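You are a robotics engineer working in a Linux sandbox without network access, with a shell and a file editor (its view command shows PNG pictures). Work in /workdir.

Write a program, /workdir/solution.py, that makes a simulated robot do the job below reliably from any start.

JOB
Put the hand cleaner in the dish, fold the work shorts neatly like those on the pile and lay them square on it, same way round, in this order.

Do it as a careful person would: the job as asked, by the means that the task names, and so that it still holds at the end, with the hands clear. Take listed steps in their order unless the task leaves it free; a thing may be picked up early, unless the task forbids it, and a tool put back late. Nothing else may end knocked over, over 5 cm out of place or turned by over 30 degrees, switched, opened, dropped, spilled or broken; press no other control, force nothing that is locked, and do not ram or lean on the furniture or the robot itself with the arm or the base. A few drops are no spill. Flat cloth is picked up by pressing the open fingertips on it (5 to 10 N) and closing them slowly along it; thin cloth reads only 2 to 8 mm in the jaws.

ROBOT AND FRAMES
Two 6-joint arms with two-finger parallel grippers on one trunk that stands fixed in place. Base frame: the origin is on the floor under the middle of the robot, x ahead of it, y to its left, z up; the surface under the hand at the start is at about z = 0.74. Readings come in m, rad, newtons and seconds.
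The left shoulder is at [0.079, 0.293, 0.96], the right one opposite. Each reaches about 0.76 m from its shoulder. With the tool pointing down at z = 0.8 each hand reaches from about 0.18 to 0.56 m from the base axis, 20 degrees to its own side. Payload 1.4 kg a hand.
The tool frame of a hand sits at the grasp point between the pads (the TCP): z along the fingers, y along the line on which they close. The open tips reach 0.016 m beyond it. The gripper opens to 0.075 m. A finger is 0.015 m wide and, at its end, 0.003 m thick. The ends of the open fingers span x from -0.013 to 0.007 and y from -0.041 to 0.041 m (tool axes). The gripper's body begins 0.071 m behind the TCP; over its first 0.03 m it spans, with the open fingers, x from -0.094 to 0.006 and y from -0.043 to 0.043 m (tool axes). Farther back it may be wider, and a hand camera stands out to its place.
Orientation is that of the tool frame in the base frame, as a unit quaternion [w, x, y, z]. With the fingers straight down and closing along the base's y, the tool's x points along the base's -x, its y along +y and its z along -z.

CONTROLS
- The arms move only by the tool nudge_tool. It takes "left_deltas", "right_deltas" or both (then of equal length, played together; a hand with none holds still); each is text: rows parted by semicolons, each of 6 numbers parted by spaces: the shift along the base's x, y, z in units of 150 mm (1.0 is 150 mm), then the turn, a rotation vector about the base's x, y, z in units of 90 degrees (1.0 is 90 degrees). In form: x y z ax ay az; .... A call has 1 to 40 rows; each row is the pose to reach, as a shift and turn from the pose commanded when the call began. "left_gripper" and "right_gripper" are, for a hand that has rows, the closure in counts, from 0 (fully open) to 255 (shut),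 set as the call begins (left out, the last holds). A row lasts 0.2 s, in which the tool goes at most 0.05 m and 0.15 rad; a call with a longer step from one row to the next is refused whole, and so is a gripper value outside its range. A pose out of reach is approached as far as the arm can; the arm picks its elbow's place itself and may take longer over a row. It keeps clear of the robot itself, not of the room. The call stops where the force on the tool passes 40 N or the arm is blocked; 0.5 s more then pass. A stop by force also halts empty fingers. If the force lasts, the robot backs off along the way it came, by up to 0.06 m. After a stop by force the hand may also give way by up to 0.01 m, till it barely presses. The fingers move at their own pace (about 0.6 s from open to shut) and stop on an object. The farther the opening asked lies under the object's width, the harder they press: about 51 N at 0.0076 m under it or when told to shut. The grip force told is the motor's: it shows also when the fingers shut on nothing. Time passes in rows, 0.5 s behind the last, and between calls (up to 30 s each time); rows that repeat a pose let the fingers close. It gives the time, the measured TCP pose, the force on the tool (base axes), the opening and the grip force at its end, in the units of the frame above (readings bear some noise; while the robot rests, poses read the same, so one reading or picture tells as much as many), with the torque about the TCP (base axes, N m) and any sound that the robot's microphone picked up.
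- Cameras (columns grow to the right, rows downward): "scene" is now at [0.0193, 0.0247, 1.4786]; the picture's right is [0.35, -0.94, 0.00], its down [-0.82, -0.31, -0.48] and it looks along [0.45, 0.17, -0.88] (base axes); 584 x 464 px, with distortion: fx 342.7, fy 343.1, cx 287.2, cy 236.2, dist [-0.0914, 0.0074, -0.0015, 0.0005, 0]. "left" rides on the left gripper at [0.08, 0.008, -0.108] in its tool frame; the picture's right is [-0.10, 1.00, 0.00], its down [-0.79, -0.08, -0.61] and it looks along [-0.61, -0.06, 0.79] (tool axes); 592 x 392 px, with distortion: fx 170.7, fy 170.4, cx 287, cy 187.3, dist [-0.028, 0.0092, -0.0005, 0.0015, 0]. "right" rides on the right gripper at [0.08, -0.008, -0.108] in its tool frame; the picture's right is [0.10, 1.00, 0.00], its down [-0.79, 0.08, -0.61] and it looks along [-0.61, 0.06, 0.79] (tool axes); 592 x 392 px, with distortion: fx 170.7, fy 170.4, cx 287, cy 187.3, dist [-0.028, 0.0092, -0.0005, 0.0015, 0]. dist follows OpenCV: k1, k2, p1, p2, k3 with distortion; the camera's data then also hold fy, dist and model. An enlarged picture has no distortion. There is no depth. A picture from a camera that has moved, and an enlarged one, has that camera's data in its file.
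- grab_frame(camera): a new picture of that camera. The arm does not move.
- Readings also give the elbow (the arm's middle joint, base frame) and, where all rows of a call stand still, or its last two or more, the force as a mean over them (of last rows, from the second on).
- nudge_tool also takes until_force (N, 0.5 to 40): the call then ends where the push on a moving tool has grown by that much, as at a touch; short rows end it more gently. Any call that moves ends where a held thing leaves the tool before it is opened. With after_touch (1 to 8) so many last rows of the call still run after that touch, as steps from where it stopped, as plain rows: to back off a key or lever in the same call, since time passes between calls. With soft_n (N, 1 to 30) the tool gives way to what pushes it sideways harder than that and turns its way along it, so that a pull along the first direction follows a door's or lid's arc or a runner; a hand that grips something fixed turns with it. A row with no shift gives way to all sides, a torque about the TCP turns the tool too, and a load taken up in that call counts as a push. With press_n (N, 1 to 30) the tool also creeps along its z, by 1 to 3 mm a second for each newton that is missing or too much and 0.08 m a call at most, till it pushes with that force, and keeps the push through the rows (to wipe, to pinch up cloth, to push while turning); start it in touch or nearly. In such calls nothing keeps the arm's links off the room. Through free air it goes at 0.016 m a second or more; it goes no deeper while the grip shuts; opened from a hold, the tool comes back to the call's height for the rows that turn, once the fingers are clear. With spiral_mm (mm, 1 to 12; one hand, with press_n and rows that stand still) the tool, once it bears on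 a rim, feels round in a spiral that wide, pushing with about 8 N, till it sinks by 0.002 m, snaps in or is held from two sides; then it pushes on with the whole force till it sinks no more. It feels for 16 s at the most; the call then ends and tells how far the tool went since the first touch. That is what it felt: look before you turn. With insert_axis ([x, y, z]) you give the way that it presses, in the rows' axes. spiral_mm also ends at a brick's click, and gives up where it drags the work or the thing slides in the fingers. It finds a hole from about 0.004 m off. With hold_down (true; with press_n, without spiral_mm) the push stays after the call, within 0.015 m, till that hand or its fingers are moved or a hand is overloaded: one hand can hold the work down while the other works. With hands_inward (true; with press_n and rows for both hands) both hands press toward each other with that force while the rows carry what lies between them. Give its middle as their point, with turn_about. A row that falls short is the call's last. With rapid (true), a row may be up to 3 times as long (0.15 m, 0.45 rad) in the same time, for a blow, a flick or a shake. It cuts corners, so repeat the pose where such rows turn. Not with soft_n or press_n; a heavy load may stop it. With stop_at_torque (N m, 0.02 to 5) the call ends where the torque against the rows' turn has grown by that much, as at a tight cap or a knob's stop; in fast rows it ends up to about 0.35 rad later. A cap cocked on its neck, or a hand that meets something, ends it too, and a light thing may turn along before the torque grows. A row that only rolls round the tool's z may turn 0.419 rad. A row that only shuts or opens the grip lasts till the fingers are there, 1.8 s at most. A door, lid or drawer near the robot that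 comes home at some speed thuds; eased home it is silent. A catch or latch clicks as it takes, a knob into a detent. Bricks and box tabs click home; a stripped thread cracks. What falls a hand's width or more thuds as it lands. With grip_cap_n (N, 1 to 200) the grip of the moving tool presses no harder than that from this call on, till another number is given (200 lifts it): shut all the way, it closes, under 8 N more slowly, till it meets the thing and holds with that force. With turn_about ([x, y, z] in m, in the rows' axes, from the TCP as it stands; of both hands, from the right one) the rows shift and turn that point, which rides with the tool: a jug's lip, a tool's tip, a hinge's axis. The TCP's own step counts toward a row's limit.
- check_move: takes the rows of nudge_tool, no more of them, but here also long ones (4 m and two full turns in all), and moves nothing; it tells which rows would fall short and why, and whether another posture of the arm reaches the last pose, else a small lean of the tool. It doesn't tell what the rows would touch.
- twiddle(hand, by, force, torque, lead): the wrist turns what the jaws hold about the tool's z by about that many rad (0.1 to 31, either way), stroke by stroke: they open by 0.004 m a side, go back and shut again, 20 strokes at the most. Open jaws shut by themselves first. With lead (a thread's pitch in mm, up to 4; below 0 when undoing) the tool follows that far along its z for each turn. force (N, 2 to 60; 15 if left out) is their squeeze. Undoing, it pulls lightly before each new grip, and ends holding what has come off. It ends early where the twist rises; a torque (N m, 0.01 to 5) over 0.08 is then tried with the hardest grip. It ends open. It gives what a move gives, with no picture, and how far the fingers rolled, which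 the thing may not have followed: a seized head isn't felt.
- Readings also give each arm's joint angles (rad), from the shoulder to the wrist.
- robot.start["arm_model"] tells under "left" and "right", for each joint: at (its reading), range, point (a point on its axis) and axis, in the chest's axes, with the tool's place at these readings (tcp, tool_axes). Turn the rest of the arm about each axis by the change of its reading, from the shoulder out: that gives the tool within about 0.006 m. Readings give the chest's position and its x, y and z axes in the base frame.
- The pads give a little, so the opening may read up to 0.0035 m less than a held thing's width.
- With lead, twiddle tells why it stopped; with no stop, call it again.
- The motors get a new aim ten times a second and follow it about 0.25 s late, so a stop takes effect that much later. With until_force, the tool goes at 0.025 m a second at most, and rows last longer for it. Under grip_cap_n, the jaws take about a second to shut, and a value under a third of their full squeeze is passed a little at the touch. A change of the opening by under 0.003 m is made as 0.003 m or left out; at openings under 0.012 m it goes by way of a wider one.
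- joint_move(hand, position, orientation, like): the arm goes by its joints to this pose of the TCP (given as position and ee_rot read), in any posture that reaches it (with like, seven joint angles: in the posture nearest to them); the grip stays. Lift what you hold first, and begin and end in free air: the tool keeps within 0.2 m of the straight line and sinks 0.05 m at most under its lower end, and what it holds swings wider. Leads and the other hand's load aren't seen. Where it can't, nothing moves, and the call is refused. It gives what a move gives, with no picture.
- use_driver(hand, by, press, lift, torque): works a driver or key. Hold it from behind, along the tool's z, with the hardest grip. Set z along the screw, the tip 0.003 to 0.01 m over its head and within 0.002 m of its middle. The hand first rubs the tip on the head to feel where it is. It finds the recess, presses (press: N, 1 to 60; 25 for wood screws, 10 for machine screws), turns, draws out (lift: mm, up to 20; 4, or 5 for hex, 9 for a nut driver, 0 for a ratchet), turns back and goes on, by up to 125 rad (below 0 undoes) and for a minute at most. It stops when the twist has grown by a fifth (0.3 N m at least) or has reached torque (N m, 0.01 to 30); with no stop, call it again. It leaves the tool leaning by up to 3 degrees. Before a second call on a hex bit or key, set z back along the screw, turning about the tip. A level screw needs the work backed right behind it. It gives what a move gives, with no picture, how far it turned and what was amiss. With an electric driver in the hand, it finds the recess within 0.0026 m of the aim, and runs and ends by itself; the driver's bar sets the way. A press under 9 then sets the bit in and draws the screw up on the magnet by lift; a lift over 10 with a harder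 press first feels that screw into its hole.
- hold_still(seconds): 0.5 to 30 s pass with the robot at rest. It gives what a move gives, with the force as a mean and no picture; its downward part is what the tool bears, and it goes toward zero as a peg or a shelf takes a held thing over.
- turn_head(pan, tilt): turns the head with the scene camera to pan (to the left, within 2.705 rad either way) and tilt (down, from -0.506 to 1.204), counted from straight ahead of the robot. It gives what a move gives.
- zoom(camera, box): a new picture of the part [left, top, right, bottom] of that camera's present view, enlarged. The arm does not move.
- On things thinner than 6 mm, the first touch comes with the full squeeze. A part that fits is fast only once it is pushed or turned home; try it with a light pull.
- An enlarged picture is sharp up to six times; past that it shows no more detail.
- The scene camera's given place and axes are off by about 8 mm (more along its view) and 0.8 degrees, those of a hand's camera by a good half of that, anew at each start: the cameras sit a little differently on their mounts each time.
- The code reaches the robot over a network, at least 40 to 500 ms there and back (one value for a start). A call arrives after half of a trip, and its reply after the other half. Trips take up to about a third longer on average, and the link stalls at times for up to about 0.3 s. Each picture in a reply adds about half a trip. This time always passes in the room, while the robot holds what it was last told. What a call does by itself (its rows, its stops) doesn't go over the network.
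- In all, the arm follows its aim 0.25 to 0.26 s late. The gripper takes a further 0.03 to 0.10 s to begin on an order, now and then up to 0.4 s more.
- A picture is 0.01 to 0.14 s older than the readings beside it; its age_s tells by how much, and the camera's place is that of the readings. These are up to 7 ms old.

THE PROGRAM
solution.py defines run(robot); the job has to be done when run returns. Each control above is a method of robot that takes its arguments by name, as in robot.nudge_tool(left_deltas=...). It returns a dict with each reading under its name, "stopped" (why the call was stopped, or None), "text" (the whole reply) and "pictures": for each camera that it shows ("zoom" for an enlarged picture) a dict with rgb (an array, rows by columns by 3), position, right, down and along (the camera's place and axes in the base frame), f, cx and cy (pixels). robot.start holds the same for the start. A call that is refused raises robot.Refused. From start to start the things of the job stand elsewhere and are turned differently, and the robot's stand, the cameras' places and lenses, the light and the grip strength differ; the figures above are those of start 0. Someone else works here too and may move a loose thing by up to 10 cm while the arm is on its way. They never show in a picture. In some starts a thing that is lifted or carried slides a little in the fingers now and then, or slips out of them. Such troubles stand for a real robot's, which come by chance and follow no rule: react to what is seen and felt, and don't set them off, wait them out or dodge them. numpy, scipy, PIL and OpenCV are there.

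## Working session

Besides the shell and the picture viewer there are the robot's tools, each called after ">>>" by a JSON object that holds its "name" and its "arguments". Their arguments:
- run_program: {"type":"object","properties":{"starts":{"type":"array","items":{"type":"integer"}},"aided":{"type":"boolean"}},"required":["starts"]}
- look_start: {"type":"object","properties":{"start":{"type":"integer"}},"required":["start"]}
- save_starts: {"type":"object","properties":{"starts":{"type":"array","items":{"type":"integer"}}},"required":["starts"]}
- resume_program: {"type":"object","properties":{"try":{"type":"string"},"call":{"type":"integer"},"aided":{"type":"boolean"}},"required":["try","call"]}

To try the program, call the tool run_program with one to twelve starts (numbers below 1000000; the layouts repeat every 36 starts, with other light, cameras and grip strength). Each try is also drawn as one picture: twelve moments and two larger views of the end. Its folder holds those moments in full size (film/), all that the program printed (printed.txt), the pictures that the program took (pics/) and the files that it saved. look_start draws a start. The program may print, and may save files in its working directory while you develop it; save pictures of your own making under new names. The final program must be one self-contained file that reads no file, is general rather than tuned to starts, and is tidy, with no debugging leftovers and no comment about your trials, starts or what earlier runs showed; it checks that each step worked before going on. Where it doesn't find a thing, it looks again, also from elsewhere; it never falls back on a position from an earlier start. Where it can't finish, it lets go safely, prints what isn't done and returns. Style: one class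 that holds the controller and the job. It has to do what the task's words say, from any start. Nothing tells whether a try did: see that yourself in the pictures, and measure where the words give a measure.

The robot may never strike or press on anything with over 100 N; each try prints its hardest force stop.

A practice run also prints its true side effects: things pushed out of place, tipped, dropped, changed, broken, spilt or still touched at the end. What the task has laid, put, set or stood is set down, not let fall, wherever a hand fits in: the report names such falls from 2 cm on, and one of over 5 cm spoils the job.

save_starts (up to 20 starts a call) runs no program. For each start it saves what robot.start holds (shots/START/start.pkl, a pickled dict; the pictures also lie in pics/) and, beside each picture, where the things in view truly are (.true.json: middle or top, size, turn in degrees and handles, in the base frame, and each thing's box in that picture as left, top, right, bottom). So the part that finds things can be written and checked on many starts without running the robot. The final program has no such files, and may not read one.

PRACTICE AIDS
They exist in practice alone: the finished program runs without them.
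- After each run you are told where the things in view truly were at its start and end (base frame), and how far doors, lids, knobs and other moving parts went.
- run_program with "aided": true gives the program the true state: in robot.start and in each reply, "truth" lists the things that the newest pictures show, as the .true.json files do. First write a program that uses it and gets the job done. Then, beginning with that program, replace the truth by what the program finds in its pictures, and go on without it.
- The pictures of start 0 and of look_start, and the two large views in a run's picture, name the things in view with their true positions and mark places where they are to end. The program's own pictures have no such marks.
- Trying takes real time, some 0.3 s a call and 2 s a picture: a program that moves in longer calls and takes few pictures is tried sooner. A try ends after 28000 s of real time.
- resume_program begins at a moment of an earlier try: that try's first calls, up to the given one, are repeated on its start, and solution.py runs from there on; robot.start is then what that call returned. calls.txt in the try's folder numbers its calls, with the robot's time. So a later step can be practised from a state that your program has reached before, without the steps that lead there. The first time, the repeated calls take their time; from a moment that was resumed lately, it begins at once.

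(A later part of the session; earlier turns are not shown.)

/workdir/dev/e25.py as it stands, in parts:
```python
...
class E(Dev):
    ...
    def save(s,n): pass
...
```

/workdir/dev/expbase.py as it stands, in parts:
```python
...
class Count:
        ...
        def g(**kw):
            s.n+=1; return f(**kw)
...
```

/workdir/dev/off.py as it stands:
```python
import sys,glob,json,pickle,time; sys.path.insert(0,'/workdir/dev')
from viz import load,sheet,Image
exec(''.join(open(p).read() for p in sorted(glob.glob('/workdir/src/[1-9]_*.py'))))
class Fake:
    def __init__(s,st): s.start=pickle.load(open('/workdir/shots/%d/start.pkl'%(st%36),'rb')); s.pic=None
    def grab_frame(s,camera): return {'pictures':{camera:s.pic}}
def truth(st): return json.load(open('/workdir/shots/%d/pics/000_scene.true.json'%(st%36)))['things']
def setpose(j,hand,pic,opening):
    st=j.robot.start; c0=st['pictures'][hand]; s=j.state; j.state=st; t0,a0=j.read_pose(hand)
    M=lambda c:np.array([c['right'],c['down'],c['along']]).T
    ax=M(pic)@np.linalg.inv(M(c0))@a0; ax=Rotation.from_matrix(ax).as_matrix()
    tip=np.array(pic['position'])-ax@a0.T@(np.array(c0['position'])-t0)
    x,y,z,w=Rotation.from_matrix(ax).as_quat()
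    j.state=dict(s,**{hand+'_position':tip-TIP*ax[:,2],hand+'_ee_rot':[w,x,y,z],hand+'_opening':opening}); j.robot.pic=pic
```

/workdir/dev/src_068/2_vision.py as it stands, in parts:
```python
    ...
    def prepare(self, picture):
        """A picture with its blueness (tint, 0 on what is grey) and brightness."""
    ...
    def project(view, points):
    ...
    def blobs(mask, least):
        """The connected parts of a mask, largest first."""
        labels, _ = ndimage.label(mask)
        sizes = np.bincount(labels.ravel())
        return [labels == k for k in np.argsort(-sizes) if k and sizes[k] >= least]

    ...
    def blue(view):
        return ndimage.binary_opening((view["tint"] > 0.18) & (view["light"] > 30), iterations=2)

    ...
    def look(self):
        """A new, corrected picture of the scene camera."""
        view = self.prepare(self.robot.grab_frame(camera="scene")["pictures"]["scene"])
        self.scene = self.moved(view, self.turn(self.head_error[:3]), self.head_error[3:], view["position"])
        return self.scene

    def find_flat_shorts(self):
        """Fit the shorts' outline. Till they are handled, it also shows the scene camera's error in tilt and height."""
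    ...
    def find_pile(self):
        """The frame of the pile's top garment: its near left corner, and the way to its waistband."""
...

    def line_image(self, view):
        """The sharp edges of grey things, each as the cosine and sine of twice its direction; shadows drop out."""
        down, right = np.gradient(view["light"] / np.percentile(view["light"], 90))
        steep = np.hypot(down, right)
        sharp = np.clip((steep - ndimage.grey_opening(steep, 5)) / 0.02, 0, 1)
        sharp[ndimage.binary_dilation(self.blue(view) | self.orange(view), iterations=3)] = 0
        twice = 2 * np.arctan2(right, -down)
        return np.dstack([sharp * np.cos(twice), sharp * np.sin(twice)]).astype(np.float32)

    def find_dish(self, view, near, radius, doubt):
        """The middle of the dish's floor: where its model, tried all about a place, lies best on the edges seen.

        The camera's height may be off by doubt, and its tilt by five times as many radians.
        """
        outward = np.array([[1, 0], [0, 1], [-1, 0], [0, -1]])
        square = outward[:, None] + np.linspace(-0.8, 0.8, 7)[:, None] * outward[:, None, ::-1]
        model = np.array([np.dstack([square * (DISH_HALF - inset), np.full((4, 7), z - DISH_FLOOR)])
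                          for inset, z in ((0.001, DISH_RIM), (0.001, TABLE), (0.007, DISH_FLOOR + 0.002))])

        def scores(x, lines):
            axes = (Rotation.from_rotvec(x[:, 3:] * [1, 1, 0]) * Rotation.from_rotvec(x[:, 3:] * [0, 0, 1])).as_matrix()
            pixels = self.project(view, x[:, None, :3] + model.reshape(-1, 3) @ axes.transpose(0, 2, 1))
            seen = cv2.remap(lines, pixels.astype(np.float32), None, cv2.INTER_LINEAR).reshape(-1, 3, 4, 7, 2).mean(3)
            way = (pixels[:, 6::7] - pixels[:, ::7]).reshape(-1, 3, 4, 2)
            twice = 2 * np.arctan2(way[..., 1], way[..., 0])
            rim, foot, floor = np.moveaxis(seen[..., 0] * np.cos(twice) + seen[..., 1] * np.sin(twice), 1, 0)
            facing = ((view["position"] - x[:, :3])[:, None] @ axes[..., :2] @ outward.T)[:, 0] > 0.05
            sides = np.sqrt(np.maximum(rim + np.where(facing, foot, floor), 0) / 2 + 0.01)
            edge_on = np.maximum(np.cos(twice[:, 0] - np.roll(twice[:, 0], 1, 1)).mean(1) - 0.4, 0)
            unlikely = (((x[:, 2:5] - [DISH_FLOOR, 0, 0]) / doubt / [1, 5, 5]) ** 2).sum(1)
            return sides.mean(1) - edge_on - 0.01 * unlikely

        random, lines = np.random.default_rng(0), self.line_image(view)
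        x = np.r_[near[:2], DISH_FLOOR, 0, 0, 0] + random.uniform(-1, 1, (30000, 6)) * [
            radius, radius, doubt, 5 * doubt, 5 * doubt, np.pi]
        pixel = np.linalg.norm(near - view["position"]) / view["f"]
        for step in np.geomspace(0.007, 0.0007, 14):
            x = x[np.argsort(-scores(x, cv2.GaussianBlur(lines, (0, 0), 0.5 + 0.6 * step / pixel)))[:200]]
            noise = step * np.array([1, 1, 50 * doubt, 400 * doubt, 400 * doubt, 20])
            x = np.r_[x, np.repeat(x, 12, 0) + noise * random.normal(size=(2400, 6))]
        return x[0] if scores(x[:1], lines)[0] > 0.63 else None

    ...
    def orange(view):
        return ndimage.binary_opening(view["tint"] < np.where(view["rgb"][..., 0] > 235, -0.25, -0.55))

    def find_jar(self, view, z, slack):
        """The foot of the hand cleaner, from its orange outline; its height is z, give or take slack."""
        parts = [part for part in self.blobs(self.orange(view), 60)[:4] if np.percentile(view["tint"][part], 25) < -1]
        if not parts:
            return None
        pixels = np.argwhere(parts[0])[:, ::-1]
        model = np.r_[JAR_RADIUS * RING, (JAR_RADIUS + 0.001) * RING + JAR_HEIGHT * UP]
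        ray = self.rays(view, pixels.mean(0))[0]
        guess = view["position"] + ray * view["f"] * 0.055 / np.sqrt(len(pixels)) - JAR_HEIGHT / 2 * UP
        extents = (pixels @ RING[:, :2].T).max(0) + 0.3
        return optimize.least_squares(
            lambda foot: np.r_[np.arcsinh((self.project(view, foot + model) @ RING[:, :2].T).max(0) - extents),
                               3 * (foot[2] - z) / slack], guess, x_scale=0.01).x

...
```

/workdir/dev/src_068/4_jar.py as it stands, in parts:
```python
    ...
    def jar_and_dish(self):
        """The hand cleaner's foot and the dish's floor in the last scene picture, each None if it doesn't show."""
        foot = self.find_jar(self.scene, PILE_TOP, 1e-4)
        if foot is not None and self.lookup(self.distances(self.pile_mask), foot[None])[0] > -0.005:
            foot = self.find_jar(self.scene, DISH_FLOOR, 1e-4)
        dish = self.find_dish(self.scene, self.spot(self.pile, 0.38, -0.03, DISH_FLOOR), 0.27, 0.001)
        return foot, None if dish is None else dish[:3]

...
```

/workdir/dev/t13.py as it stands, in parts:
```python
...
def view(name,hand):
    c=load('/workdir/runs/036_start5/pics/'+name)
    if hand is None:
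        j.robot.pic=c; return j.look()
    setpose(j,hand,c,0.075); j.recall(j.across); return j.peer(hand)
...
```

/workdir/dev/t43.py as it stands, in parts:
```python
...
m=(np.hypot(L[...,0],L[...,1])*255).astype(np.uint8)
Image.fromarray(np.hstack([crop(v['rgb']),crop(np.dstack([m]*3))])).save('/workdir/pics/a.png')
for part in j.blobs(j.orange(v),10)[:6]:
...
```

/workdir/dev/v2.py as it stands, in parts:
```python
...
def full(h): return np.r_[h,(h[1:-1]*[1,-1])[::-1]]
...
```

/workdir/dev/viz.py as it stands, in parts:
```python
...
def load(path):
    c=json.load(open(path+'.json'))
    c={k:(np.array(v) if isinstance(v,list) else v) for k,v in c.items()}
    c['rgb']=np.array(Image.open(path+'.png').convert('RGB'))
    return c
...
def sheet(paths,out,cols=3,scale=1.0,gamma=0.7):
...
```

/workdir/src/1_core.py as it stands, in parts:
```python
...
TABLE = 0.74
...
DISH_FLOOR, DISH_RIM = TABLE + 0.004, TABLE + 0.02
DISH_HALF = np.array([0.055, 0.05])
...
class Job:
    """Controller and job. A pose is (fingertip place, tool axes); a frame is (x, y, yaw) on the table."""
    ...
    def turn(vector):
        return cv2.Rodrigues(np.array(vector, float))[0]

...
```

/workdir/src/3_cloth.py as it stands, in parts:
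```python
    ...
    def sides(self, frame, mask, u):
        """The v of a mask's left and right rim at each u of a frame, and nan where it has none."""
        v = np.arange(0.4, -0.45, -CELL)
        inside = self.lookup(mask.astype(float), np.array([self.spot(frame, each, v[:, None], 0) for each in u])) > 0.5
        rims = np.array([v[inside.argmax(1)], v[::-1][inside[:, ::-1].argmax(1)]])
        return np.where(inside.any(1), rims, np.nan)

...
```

>>> {"name": "save_starts", "arguments": {"starts": [100,101,102,103,104,105,106,107,108,109,110,111,112,113,114,115,116,117,118,119]}}

```text
shots/100: start.pkl, pics/000_scene.true.json, pics/000_right.true.json, pics/000_left.true.json
shots/101: start.pkl, pics/000_scene.true.json, pics/000_right.true.json, pics/000_left.true.json
shots/102: start.pkl, pics/000_scene.true.json, pics/000_right.true.json, pics/000_left.true.json
shots/103: start.pkl, pics/000_scene.true.json, pics/000_right.true.json, pics/000_left.true.json
shots/104: start.pkl, pics/000_scene.true.json, pics/000_right.true.json, pics/000_left.true.json
shots/105: start.pkl, pics/000_scene.true.json, pics/000_right.true.json, pics/000_left.true.json
shots/106: start.pkl, pics/000_scene.true.json, pics/000_right.true.json, pics/000_left.true.json
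shots/107: start.pkl, pics/000_scene.true.json, pics/000_right.true.json, pics/000_left.true.json
shots/108: start.pkl, pics/000_scene.true.json, pics/000_right.true.json, pics/000_left.true.json
shots/109: start.pkl, pics/000_scene.true.json, pics/000_right.true.json, pics/000_left.true.json
shots/110: start.pkl, pics/000_scene.true.json, pics/000_right.true.json, pics/000_left.true.json
shots/111: start.pkl, pics/000_scene.true.json, pics/000_right.true.json, pics/000_left.true.json
shots/112: start.pkl, pics/000_scene.true.json, pics/000_right.true.json, pics/000_left.true.json
shots/113: start.pkl, pics/000_scene.true.json, pics/000_right.true.json, pics/000_left.true.json
shots/114: start.pkl, pics/000_scene.true.json, pics/000_right.true.json, pics/000_left.true.json
shots/115: start.pkl, pics/000_scene.true.json, pics/000_right.true.json, pics/000_left.true.json
shots/116: start.pkl, pics/000_scene.true.json, pics/000_right.true.json, pics/000_left.true.json
shots/117: start.pkl, pics/000_scene.true.json, pics/000_right.true.json, pics/000_left.true.json
shots/118: start.pkl, pics/000_scene.true.json, pics/000_right.true.json, pics/000_left.true.json
shots/119: start.pkl, pics/000_scene.true.json, pics/000_right.true.json, pics/000_left.true.json
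```

>>> {"name": "save_starts", "arguments": {"starts": [120,121,122,123,124,125,126,127,128,129,130,131,132,133,134,135,136,137,138,139]}}

```text
shots/120: start.pkl, pics/000_scene.true.json, pics/000_right.true.json, pics/000_left.true.json
shots/121: start.pkl, pics/000_scene.true.json, pics/000_right.true.json, pics/000_left.true.json
shots/122: start.pkl, pics/000_scene.true.json, pics/000_right.true.json, pics/000_left.true.json
shots/123: start.pkl, pics/000_scene.true.json, pics/000_right.true.json, pics/000_left.true.json
shots/124: start.pkl, pics/000_scene.true.json, pics/000_right.true.json, pics/000_left.true.json
shots/125: start.pkl, pics/000_scene.true.json, pics/000_right.true.json, pics/000_left.true.json
shots/126: start.pkl, pics/000_scene.true.json, pics/000_right.true.json, pics/000_left.true.json
shots/127: start.pkl, pics/000_scene.true.json, pics/000_right.true.json, pics/000_left.true.json
shots/128: start.pkl, pics/000_scene.true.json, pics/000_right.true.json, pics/000_left.true.json
shots/129: start.pkl, pics/000_scene.true.json, pics/000_right.true.json, pics/000_left.true.json
shots/130: start.pkl, pics/000_scene.true.json, pics/000_right.true.json, pics/000_left.true.json
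shots/131: start.pkl, pics/000_scene.true.json, pics/000_right.true.json, pics/000_left.true.json
shots/132: start.pkl, pics/000_scene.true.json, pics/000_right.true.json, pics/000_left.true.json
shots/133: start.pkl, pics/000_scene.true.json, pics/000_right.true.json, pics/000_left.true.json
shots/134: start.pkl, pics/000_scene.true.json, pics/000_right.true.json, pics/000_left.true.json
shots/135: start.pkl, pics/000_scene.true.json, pics/000_right.true.json, pics/000_left.true.json
shots/136: start.pkl, pics/000_scene.true.json, pics/000_right.true.json, pics/000_left.true.json
shots/137: start.pkl, pics/000_scene.true.json, pics/000_right.true.json, pics/000_left.true.json
shots/138: start.pkl, pics/000_scene.true.json, pics/000_right.true.json, pics/000_left.true.json
shots/139: start.pkl, pics/000_scene.true.json, pics/000_right.true.json, pics/000_left.true.json
```

>>> {"name": "save_starts", "arguments": {"starts": [140,141,142,143,144,145,146,147,148,149,150,151,152,153,154,155,156,157,158,159]}}

```text
shots/140: start.pkl, pics/000_scene.true.json, pics/000_right.true.json, pics/000_left.true.json
shots/141: start.pkl, pics/000_scene.true.json, pics/000_right.true.json, pics/000_left.true.json
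shots/142: start.pkl, pics/000_scene.true.json, pics/000_right.true.json, pics/000_left.true.json
shots/143: start.pkl, pics/000_scene.true.json, pics/000_right.true.json, pics/000_left.true.json
shots/144: start.pkl, pics/000_scene.true.json, pics/000_right.true.json, pics/000_left.true.json
shots/145: start.pkl, pics/000_scene.true.json, pics/000_right.true.json, pics/000_left.true.json
shots/146: start.pkl, pics/000_scene.true.json, pics/000_right.true.json, pics/000_left.true.json
shots/147: start.pkl, pics/000_scene.true.json, pics/000_right.true.json, pics/000_left.true.json
shots/148: start.pkl, pics/000_scene.true.json, pics/000_right.true.json, pics/000_left.true.json
shots/149: start.pkl, pics/000_scene.true.json, pics/000_right.true.json, pics/000_left.true.json
shots/150: start.pkl, pics/000_scene.true.json, pics/000_right.true.json, pics/000_left.true.json
shots/151: start.pkl, pics/000_scene.true.json, pics/000_right.true.json, pics/000_left.true.json
shots/152: start.pkl, pics/000_scene.true.json, pics/000_right.true.json, pics/000_left.true.json
shots/153: start.pkl, pics/000_scene.true.json, pics/000_right.true.json, pics/000_left.true.json
shots/154: start.pkl, pics/000_scene.true.json, pics/000_right.true.json, pics/000_left.true.json
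shots/155: start.pkl, pics/000_scene.true.json, pics/000_right.true.json, pics/000_left.true.json
shots/156: start.pkl, pics/000_scene.true.json, pics/000_right.true.json, pics/000_left.true.json
shots/157: start.pkl, pics/000_scene.true.json, pics/000_right.true.json, pics/000_left.true.json
shots/158: start.pkl, pics/000_scene.true.json, pics/000_right.true.json, pics/000_left.true.json
shots/159: start.pkl, pics/000_scene.true.json, pics/000_right.true.json, pics/000_left.true.json
```

>>> {"name": "save_starts", "arguments": {"starts": [160,161,162,163,164,165,166,167,168,169,170,171,172,173,174,175,176,177,178,179]}}

```text
shots/160: start.pkl, pics/000_scene.true.json, pics/000_right.true.json, pics/000_left.true.json
shots/161: start.pkl, pics/000_scene.true.json, pics/000_right.true.json, pics/000_left.true.json
shots/162: start.pkl, pics/000_scene.true.json, pics/000_right.true.json, pics/000_left.true.json
shots/163: start.pkl, pics/000_scene.true.json, pics/000_right.true.json, pics/000_left.true.json
shots/164: start.pkl, pics/000_scene.true.json, pics/000_right.true.json, pics/000_left.true.json
shots/165: start.pkl, pics/000_scene.true.json, pics/000_right.true.json, pics/000_left.true.json
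shots/166: start.pkl, pics/000_scene.true.json, pics/000_right.true.json, pics/000_left.true.json
shots/167: start.pkl, pics/000_scene.true.json, pics/000_right.true.json, pics/000_left.true.json
shots/168: start.pkl, pics/000_scene.true.json, pics/000_right.true.json, pics/000_left.true.json
shots/169: start.pkl, pics/000_scene.true.json, pics/000_right.true.json, pics/000_left.true.json
shots/170: start.pkl, pics/000_scene.true.json, pics/000_right.true.json, pics/000_left.true.json
shots/171: start.pkl, pics/000_scene.true.json, pics/000_right.true.json, pics/000_left.true.json
shots/172: start.pkl, pics/000_scene.true.json, pics/000_right.true.json, pics/000_left.true.json
shots/173: start.pkl, pics/000_scene.true.json, pics/000_right.true.json, pics/000_left.true.json
shots/174: start.pkl, pics/000_scene.true.json, pics/000_right.true.json, pics/000_left.true.json
shots/175: start.pkl, pics/000_scene.true.json, pics/000_right.true.json, pics/000_left.true.json
shots/176: start.pkl, pics/000_scene.true.json, pics/000_right.true.json, pics/000_left.true.json
shots/177: start.pkl, pics/000_scene.true.json, pics/000_right.true.json, pics/000_left.true.json
shots/178: start.pkl, pics/000_scene.true.json, pics/000_right.true.json, pics/000_left.true.json
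shots/179: start.pkl, pics/000_scene.true.json, pics/000_right.true.json, pics/000_left.true.json
```

```bash
cd /workdir/dev; cat > t45.py <<'E'
from off import *
import re
R={}
for cam in ('scene','right'):
  rows=[]
  for d in sorted(glob.glob('/workdir/shots/*')):
    j=Job.__new__(Job); v=j.prepare(load(d+'/pics/000_'+cam))
    T=[t for t in json.load(open(d+'/pics/000_%s.true.json'%cam))['things'] if t['name']=='hand cleaner']
    box=T[0]['box'] if T and 'box' in T[0] else None
    for p in j.blobs(j.orange(v),60)[:4]:
        y,x=np.argwhere(p).mean(0); isjar=box is not None and box[0]<=x<=box[2] and box[1]<=y<=box[3]
        rows.append((isjar,int(d.split('/')[-1]),int(p.sum()),round(float(np.percentile(v['tint'][p],25)),2),round(float(np.percentile(v['tint'][p],5)),2),np.median(v['rgb'][p],0).astype(int).tolist(),int(x),int(y)))
  print(cam,'jar, least orange',sorted([r[1:] for r in rows if r[0]],key=lambda r:-r[2])[:8])
  print(cam,'other, most orange',sorted([r[1:] for r in rows if not r[0]],key=lambda r:r[2])[:8])
E
python t45.py
```

```text
scene jar, least orange [(112, 441, -1.03, -1.42, [243, 168, 79], 364, 238), (120, 515, -1.04, -1.32, [253, 163, 69], 384, 246), (25, 491, -1.04, -1.34, [251, 161, 77], 430, 270), (110, 448, -1.07, -1.35, [237, 147, 65], 430, 267), (152, 96, -1.07, -1.28, [129, 74, 34], 442, 260), (158, 90, -1.07, -1.18, [173, 104, 49], 450, 259), (18, 222, -1.13, -1.22, [250, 163, 74], 452, 250), (35, 547, -1.17, -1.4, [235, 153, 64], 436, 244)]
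scene other, most orange [(114, 61, -0.63, -0.65, [21, 11, 4], 554, 121)]
right jar, least orange [(106, 1006, -0.78, -1.01, [250, 185, 115], 404, 153), (120, 581, -0.83, -1.05, [254, 192, 120], 380, 171), (136, 108, -0.85, -0.94, [69, 38, 20], 353, 196), (25, 508, -0.88, -1.03, [91, 47, 25], 365, 197), (172, 93, -0.89, -1.11, [83, 46, 24], 346, 179), (34, 968, -0.89, -1.12, [252, 169, 86], 399, 153), (30, 1080, -0.9, -1.18, [216, 137, 68], 403, 163), (111, 672, -0.91, -1.15, [217, 149, 82], 391, 174)]
right other, most orange []
```

```bash
cd /workdir/dev; cat > t46.py <<'E'
from off import *
rows=[]
for f in sorted(glob.glob('/workdir/runs/0[789]*/pics/*_right.png')+glob.glob('/workdir/runs/09*/pics/*_scene.png')+glob.glob('/workdir/shots/*/pics/*_left.png')):
    j=Job.__new__(Job); v=j.prepare(load(f[:-4]))
    B=j.blobs(j.orange(v),60)[:4]
    for k,p in enumerate(B):
        y,x=np.argwhere(p).mean(0); t=float(np.percentile(v['tint'][p],25))
        if t>-1 : rows.append((round(t,2),f[9:-4].replace('pics/',''),k,int(p.sum()),np.median(v['rgb'][p],0).astype(int).tolist(),int(x),int(y)))
for r in sorted(rows)[::max(1,len(rows)//45)]: print(*r)
E
python t46.py
```

```text
-0.99 runs/090_start17/000_right 0 946 [248, 172, 74] 394 176
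-0.99 runs/091_start17/000_right 0 946 [248, 172, 74] 394 176
-0.95 runs/095_start43/004_scene 0 449 [232, 157, 79] 410 256
-0.8 runs/095_start43/000_scene 1 72 [23, 16, 4] 312 146
-0.8 runs/095_start45/064_scene 0 237 [249, 197, 115] 322 149
-0.71 runs/094_start32/039_right 1 67 [144, 82, 50] 343 182
-0.71 runs/095_start42/011_right 1 247 [26, 11, 5] 331 205
-0.69 runs/095_start37/053_right 1 426 [43, 24, 14] 375 49
-0.69 runs/095_start37/068_right 1 453 [50, 29, 18] 371 50
-0.67 runs/095_start37/064_right 1 120 [45, 26, 15] 351 20
-0.67 runs/095_start42/011_right 2 111 [23, 9, 5] 327 231
-0.65 runs/095_start45/061_scene 0 119 [254, 200, 121] 322 145
```

```bash
cd /workdir/dev; ls ../runs/095_start37/pics/*.png | sed 's/.*\///' | tr '\n' ' '; python - <<'E'
from off import *
fs=sorted(glob.glob('/workdir/runs/095_start37/pics/*.png'))[3:28]
ims=[]
for f in fs:
    im=np.array(Image.open(f).convert('RGB')); im=cv2.resize(im,(296,196)); cv2.putText(im,f.split('/')[-1][:-4],(3,14),0,0.5,(255,0,0),1); ims.append(im)
sheet(ims,'/workdir/pics/a.png',5,1.0)
E
```

```text
000_left.png 000_right.png 000_scene.png 003_scene.png 006_right.png 009_right.png 012_right.png 016_right.png 027_right.png 042_scene.png 046_right.png 049_right.png 053_right.png 060_right.png 064_right.png 068_right.png 075_right.png 078_right.png 081_right.png 092_scene.png 094_left.png 099_left.png 100_right.png 105_scene.png 106_left.png 117_scene.png 119_scene.png 126_scene.png 127_zoom.png 129_scene.png 140_zoom.png 161_scene.png 167_scene.png 173_scene.png 187_zoom.png 
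```

View /workdir/pics/a.png

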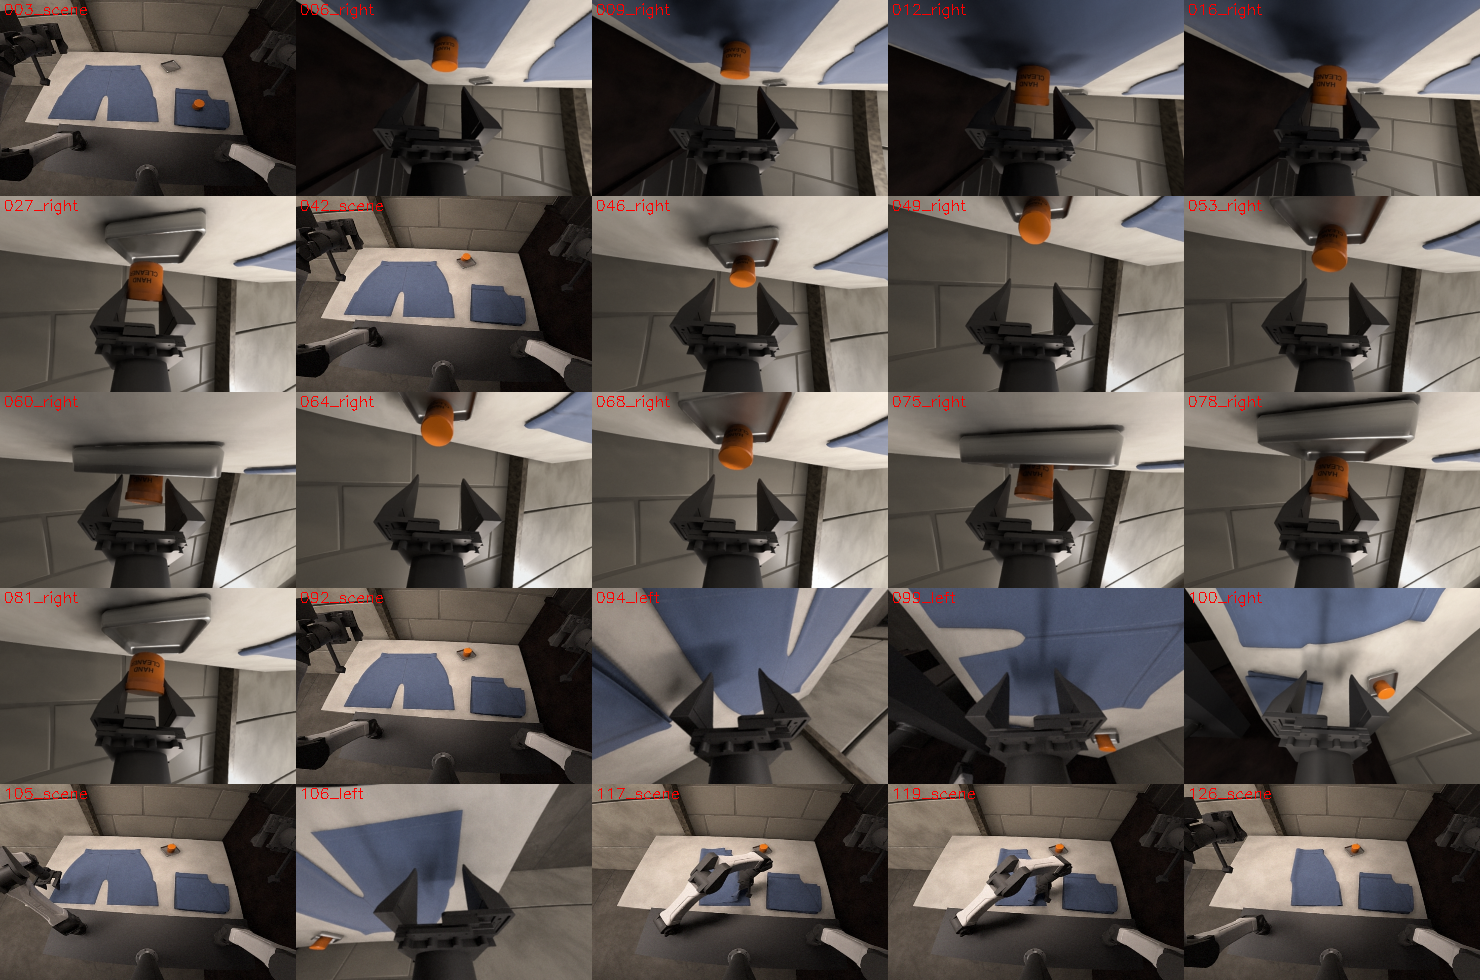

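```bash
cd /workdir/dev; cat > t47.py <<'E'
from off import *
j=Job(Fake(37))
for n in ('003','042','092'):
    j.robot.pic=load('/workdir/runs/095_start37/pics/%s_scene'%n); j.head_error=np.zeros(6)
    j.look(); j.find_flat_shorts(), j.find_pile(); f,d=j.jar_and_dish(); print(n,f.round(3),d.round(3),np.linalg.norm(f-d).round(3))
fs=sorted(glob.glob('/workdir/runs/095_start47/pics/*scene.png')); print([f[-13:-10] for f in fs])
E
python t47.py; sed -n 20,42p ../runs/095_start37/calls.txt | tr '\n' ';'
```

```text
003 [ 0.365 -0.245  0.772] [ 0.73  -0.103  0.744] 0.393
042 [ 0.763 -0.095  0.744] [ 0.732 -0.103  0.744] 0.032
092 [ 0.731 -0.104  0.744] [ 0.732 -0.1    0.744] 0.004
['000', '003', '030', '043', '060', '063', '070', '074', '076', '079', '081', '083', '085', '087', '089', '119', '123']
20 25.9 s nudge_tool;21 26.9 s nudge_tool;22 27.8 s nudge_tool;23 27.9 s grab_frame;24 29.8 s nudge_tool;25 30.9 s nudge_tool;26 31.8 s nudge_tool;27 32.9 s nudge_tool;28 33.9 s nudge_tool;29 35.4 s nudge_tool;30 36.9 s nudge_tool;31 38.4 s nudge_tool;32 40.1 s nudge_tool;33 44.2 s nudge_tool;34 45.3 s turn_head;35 45.5 s grab_frame;36 48.3 s nudge_tool;37 51.3 s nudge_tool;38 51.5 s grab_frame;39 52.9 s nudge_tool;40 53.9 s nudge_tool;41 54.1 s grab_frame;42 55.9 s nudge_tool;
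```

```bash
cd /workdir/dev; cat > t48.py <<'E'
from off import *
class F(Fake):
    def __init__(s,st): s.start=pickle.load(open('/workdir/shots/%d/start.pkl'%(st%36),'rb')); s.pic=None
d='/workdir/runs/095_start37/'
j=Job(F(37)); S=pickle.load(open(d+'jar.pkl','rb')); j.mount=S['mount']; print(j.mount)
j.robot.start['pictures']['right']=load(d+'pics/000_right')
ims=[]
for n,dish in (('027',[0.73,-0.103,0.744]),('081',[0.732,-0.103,0.744])):
    pic=load(d+'pics/%s_right'%n); 
    v=j.prepare(pic); dish=np.array(dish)
    seen=j.find_dish(v,dish,0.11,0.012); foot=j.find_jar(v,0.80,0.05); print(n,'cam',v['position'],'seen',seen.round(3),'foot',foot.round(3), 'rel',(seen[:3]-foot).round(3))
    im=cv2.resize(v['rgb'],None,fx=3,fy=3,interpolation=cv2.INTER_CUBIC)
    ax=(Rotation.from_rotvec(seen[3:]*[1,1,0])*Rotation.from_rotvec(seen[3:]*[0,0,1])).as_matrix()
    for inset,z,c in ((0.001,DISH_RIM,(255,0,0)),(0.001,TABLE,(0,255,0)),(0.007,DISH_FLOOR+0.002,(0,0,255))):
        P=np.array([[a*(DISH_HALF[0]-inset),b*(DISH_HALF[1]-inset),z-DISH_FLOOR] for a,b in ((1,1),(1,-1),(-1,-1),(-1,1))])
        cv2.polylines(im,[(j.project(v,seen[:3]+P@ax.T)*3+1).astype(np.int32)],True,c,1)
    ims.append(im[:700,550:1350])
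Image.fromarray(np.hstack(ims)).save('/workdir/pics/a.png')
E
python t48.py
```

```text
{'left': array([-1.08314792e-03,  6.78085898e-05,  4.75986775e-03]), 'right': array([ 0.00448288, -0.00135487, -0.0019392 ])}
027 cam [ 0.6033 -0.1531  0.8271] seen [ 0.75  -0.084  0.764 -0.08   0.013 -0.956] foot [ 0.734 -0.103  0.8  ] rel [ 0.017  0.019 -0.036]
081 cam [ 0.6089 -0.1497  0.8232] seen [ 0.793 -0.048  0.75  -0.073  0.077  2.231] foot [ 0.733 -0.1    0.802] rel [ 0.06   0.052 -0.052]
```

View /workdir/pics/a.png

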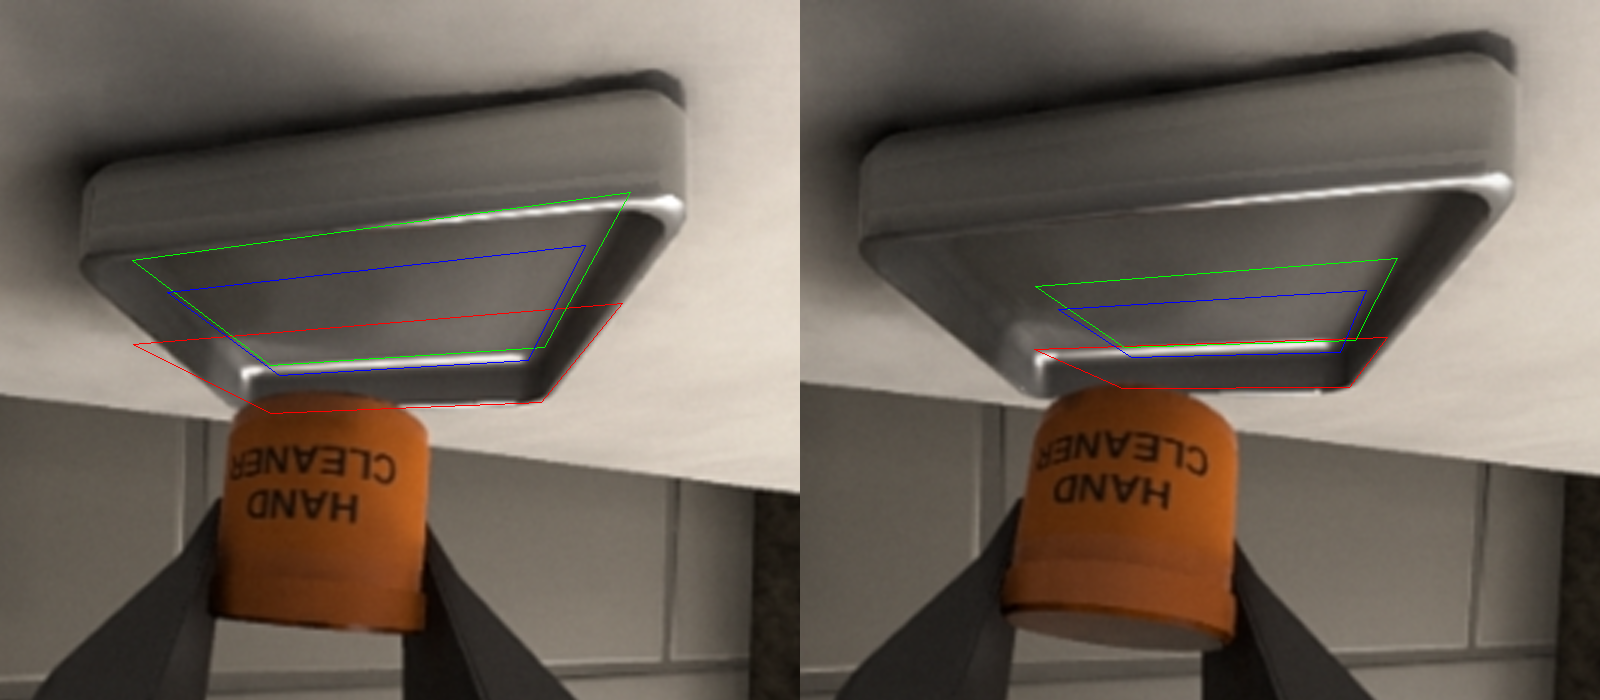

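```bash
cd /workdir/dev; cat > dishset.py <<'E'
from off import *
import re,os
seen={}; items=[]
for d in sorted(glob.glob('/workdir/runs/*'),reverse=True):
    m=re.search(r'(\d+)_start(\d+)',d)
    if not m or int(m.group(1))<30: continue
    st=int(m.group(2)); T=[t for t in truth(st) if t['name']=='dish']
    if seen.get(st,0)>=1 or not T: continue
    c=np.array(T[0].get('centre',T[0].get('top'))); 
    fs=sorted(glob.glob(d+'/pics/*_right.json'))
    for f in fs[1:]:
        p=json.load(open(f)); pos=np.array(p['position'])
        if np.linalg.norm(pos[:2]-c[:2])<0.17 and 0.80<pos[2]<0.90 and int(os.path.basename(f)[:3])<(90 if st==37 else 32):
            j=Job.__new__(Job); v=j.prepare(load(f[:-5])); B=j.blobs(j.orange(v),60)
            if B and B[0].sum()>2500 and np.argwhere(B[0]).mean(0)[0]>140:
                items.append((st,f[:-5],np.r_[c[:2],DISH_FLOOR],T[0]['yaw'])); seen[st]=seen.get(st,0)+1
print(len(items),sorted(i[0] for i in items)); pickle.dump(items,open('dishset.pkl','wb'))
E
python dishset.py; grep -n "def load" -A8 viz.py
```

```text
28 [0, 3, 4, 5, 10, 12, 14, 16, 17, 20, 21, 24, 25, 26, 28, 29, 32, 34, 35, 36, 37, 37, 37, 38, 42, 44, 45, 47]
3:def load(path):
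4-    c=json.load(open(path+'.json'))
5-    c={k:(np.array(v) if isinstance(v,list) else v) for k,v in c.items()}
6-    c['rgb']=np.array(Image.open(path+'.png').convert('RGB'))
7-    return c
8-def proj(c,P):
9-    d=np.asarray(P,float)-c['position']
10-    z=d@c['along']; x=d@c['right']/z; y=d@c['down']/z
11-    if 'dist' in c:
```

```bash
cd /workdir/dev; cat > t49.py <<'E'
from off import *
items=pickle.load(open('dishset.pkl','rb'))
def lines2(self,view,scales=(1,2.2)):
    out=0
    for s in scales:
        light=view['light'] if s==1 else cv2.GaussianBlur(view['light'],(0,0),0.55*s)
        down,right=np.gradient(light/np.percentile(light,90)); steep=np.hypot(down,right)
        sharp=np.clip((steep-ndimage.grey_opening(steep,int(5*s)))*s/0.02,0,1)
        twice=2*np.arctan2(right,-down); out=out+np.dstack([sharp*np.cos(twice),sharp*np.sin(twice)])/len(scales)
    out[ndimage.binary_dilation(self.blue(view)|self.orange(view),iterations=3)]=0
    return out.astype(np.float32)
if __name__=='__main__':
  ims=[]
  for st,f,c,yaw in [i for i in items if i[0] in (37,45,3)]:
    j=Job.__new__(Job); v=j.prepare(load(f)); g=lambda L:np.dstack([(np.hypot(L[...,0],L[...,1])*255).astype(np.uint8)]*3)
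    ims+=[a[:200,150:450] for a in (v['rgb'],g(j.line_image(v)),g(lines2(j,v,(2.2,))),g(lines2(j,v)))]
  sheet(ims,'/workdir/pics/a.png',4,1.0)
E
python t49.py
```

```text
(no output)
```

View /workdir/pics/a.png

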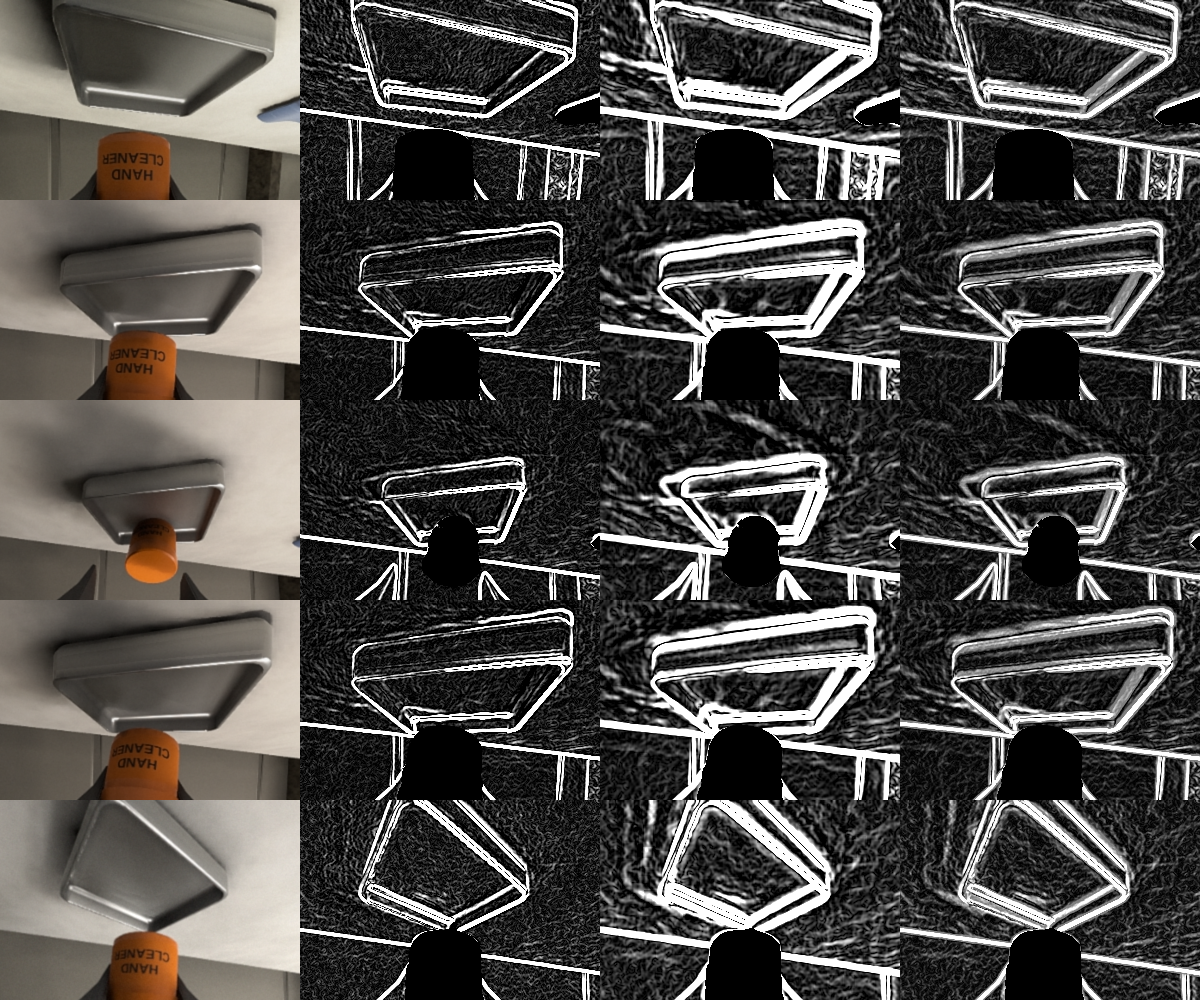

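```bash
cd /workdir; python - <<'E'
p='src/2_vision.py'; s=open(p).read()
old=s[s.index('    def line_image(self, view):'):s.index('    def find_dish(self')]
new='''    def line_image(self, view, scale):
        """The sharp edges of grey things, each as the cosine and sine of twice its direction; shadows drop out."""
        light = ndimage.gaussian_filter(view["light"], scale - 1)
        down, right = np.gradient(light / np.percentile(light, 90))
        steep = np.hypot(down, right)
        sharp = np.clip((steep - ndimage.grey_opening(steep, int(5 * scale))) * scale / 0.02, 0, 1)
        sharp[ndimage.binary_dilation(self.blue(view) | self.orange(view), iterations=3)] = 0
        twice = 2 * np.arctan2(right, -down)
        return np.dstack([sharp * np.cos(twice), sharp * np.sin(twice)]).astype(np.float32)

'''
s=s.replace(old,new)
old=s[s.index('    def find_dish(self'):s.index('        outward = np.array')]
new='''    def find_dish(self, view, near, spread):
        """The dish's floor as (x, y, z, tilt about x and y, yaw): where its model lies best on the edges seen.

        It is sought within a spread about a guess, and at each quarter turn of that.
        """
'''
s=s.replace(old,new)
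s=s.replace('''            unlikely = (((x[:, 2:5] - [DISH_FLOOR, 0, 0]) / doubt / [1, 5, 5]) ** 2).sum(1)
            return sides.mean(1) - edge_on - 0.01 * unlikely
''','''            return sides.mean(1) - edge_on - 0.01 * (((x - near) / spread)[:, :5] ** 2).sum(1)
''')
old=s[s.index('        random, lines = np.random.default_rng(0)'):s.index('        for step in np.geomspace(0.007')]
new='''        random, pixel = np.random.default_rng(0), np.linalg.norm(near[:3] - view["position"]) / view["f"]
        lines = np.mean([self.line_image(view, scale) for scale in (1, np.clip(0.002 / pixel, 1, 2.2))], 0)
        x = near + random.uniform(-1, 1, (30000, 6)) * spread
        x[:, 5] += np.pi / 2 * random.integers(4, size=len(x))
'''
s=s.replace(old,new)
s=s.replace("noise = step * np.array([1, 1, 50 * doubt, 400 * doubt, 400 * doubt, 20])","noise = step * np.r_[1, 1, np.multiply([50, 80, 80], spread[2:5]), 20]")
s=s.replace('''        parts = [part for part in self.blobs(self.orange(view), 60)[:4] if np.percentile(view["tint"][part], 25) < -1]
''','''        parts = [part for part in self.blobs(self.orange(view), 60)[:4] if np.percentile(view["tint"][part], 25)
                 < np.interp(np.median(view["light"][part]), [30, 150], [-0.85, -0.6])]
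''')
open(p,'w').write(s)
E
cd dev; cat > t50.py <<'E'
from off import *
from multiprocessing import Pool
items=pickle.load(open('dishset.pkl','rb'))
def one(it):
    st,f,c,yaw=it; j=Job.__new__(Job); out=[]; rng=np.random.default_rng(st)
    for blur,noise in ((0,0),(0.8,2),(1.4,3)):
        p=load(f); im=p['rgb'].astype(float)
        if blur: im=cv2.GaussianBlur(im,(0,0),blur)+rng.normal(size=im.shape)*noise
        p['rgb']=np.clip(im,0,255).astype(np.uint8); v=j.prepare(p)
        near=np.r_[c+np.r_[rng.normal(size=2)*0.008,0],0,0,np.radians(yaw+rng.normal()*3)]
        x=j.find_dish(v,near,np.array(eval(sys.argv[1])))
        if x is None: out.append(np.full(3,np.nan)); continue
        tip=v['position']+0.15*v['along']; tip=j.find_jar(v,0.8,0.05)
        out.append(tip+j.turn(-x[3:]*[1,1,0])@(x[:3]-tip)-c)
        if not blur:
            img=v['rgb'].copy(); ax=(Rotation.from_rotvec(x[3:]*[1,1,0])*Rotation.from_rotvec(x[3:]*[0,0,1])).as_matrix()
            for inset,z,col in ((0.001,DISH_RIM,(255,0,0)),(0.001,TABLE,(0,255,0))):
                P=np.array([[a*(DISH_HALF[0]-inset),b*(DISH_HALF[1]-inset),z-DISH_FLOOR] for a,b in ((1,1),(1,-1),(-1,-1),(-1,1))])
                cv2.polylines(img,[(j.project(v,x[:3]+P@ax.T)).round().astype(np.int32)],True,col,1)
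    return st,np.array(out),img[:170,170:420]
with Pool(4) as P: R=P.map(one,items)
for st,o,_ in R: print(st,' | '.join(' '.join('%.0f'%a for a in r*1000) for r in o))
sheet([r[2] for r in R],'/workdir/pics/a.png',6,1.0)
E
nproc; time python t50.py "[0.11,0.11,0.012,0.06,0.06,0.15]"
```

```text
2multiprocessing.pool.RemoteTraceback: 
"""
Traceback (most recent call last):
  File "/workdir/dev/t50.py", line 20, in one
    return st,np.array(out),img[:170,170:420]
                            ^^^
UnboundLocalError: cannot access local variable 'img' where it is not associated with a value
"""

The above exception was the direct cause of the following exception:

Traceback (most recent call last):
  File "/workdir/dev/t50.py", line 21, in <module>
    with Pool(4) as P: R=P.map(one,items)
                         ~~~~~^^^^^^^^^^^
UnboundLocalError: cannot access local variable 'img' where it is not associated with a value

real	0m35.638s
user	0m57.787s
sys	0m8.389s
```

```bash
cd /workdir/dev; sed -i 's/out=\[\]; rng=/out=[]; img=load(f)["rgb"]; rng=/; s/Pool(4)/Pool(2)/' t50.py; export OMP_NUM_THREADS=1; time python t50.py "[0.11,0.11,0.012,0.06,0.06,0.15]"
```

```text
47 8 2 2 | 8 1 2 | 8 3 2
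45 3 -5 3 | 7 -6 1 | 6 -6 2
44 6 14 14 | 7 15 14 | 7 15 14
42 11 -1 -2 | 11 -2 -1 | 12 -1 -2
38 15 9 6 | 14 9 6 | 15 9 5
37 6 5 20 | 6 3 20 | 89 70 17
37 nan nan nan | nan nan nan | nan nan nan
37 8 4 20 | 8 4 20 | 77 59 13
36 -0 -1 1 | -0 -2 1 | -0 -2 1
32 4 3 -3 | 3 3 -3 | 3 3 -3
26 18 4 -14 | 18 4 -14 | 18 4 -14
21 6 17 3 | 6 15 4 | 6 15 4
20 -7 -12 -10 | -8 -13 -10 | -8 -12 -10
16 -2 -2 -11 | -1 -2 -11 | -1 -2 -11
14 2 -6 -1 | 1 -7 -1 | 1 -7 -2
3 6 6 -1 | 8 4 -2 | 8 4 -2
24 -7 -4 -10 | -6 -5 -12 | -6 -5 -12
17 1 4 1 | 1 3 1 | 1 4 1
5 1 -5 0 | 1 -4 1 | 1 -5 -0
4 5 10 13 | 5 10 13 | 6 10 13
35 4 7 4 | 4 7 4 | 5 7 4
12 2 -2 5 | 2 -2 5 | 6 -4 3
34 9 -1 -1 | 11 -5 -3 | 12 -5 -4
29 7 -3 1 | 7 -4 1 | 6 -3 1
10 13 9 -13 | 13 10 -12 | 14 10 -13
28 -0 4 2 | 1 4 1 | -1 3 2
25 -2 1 1 | -1 0 0 | -2 2 1
0 -0 8 -3 | -0 8 -3 | 0 4 -3
real	0m37.206s
user	0m55.929s
sys	0m6.727s
```

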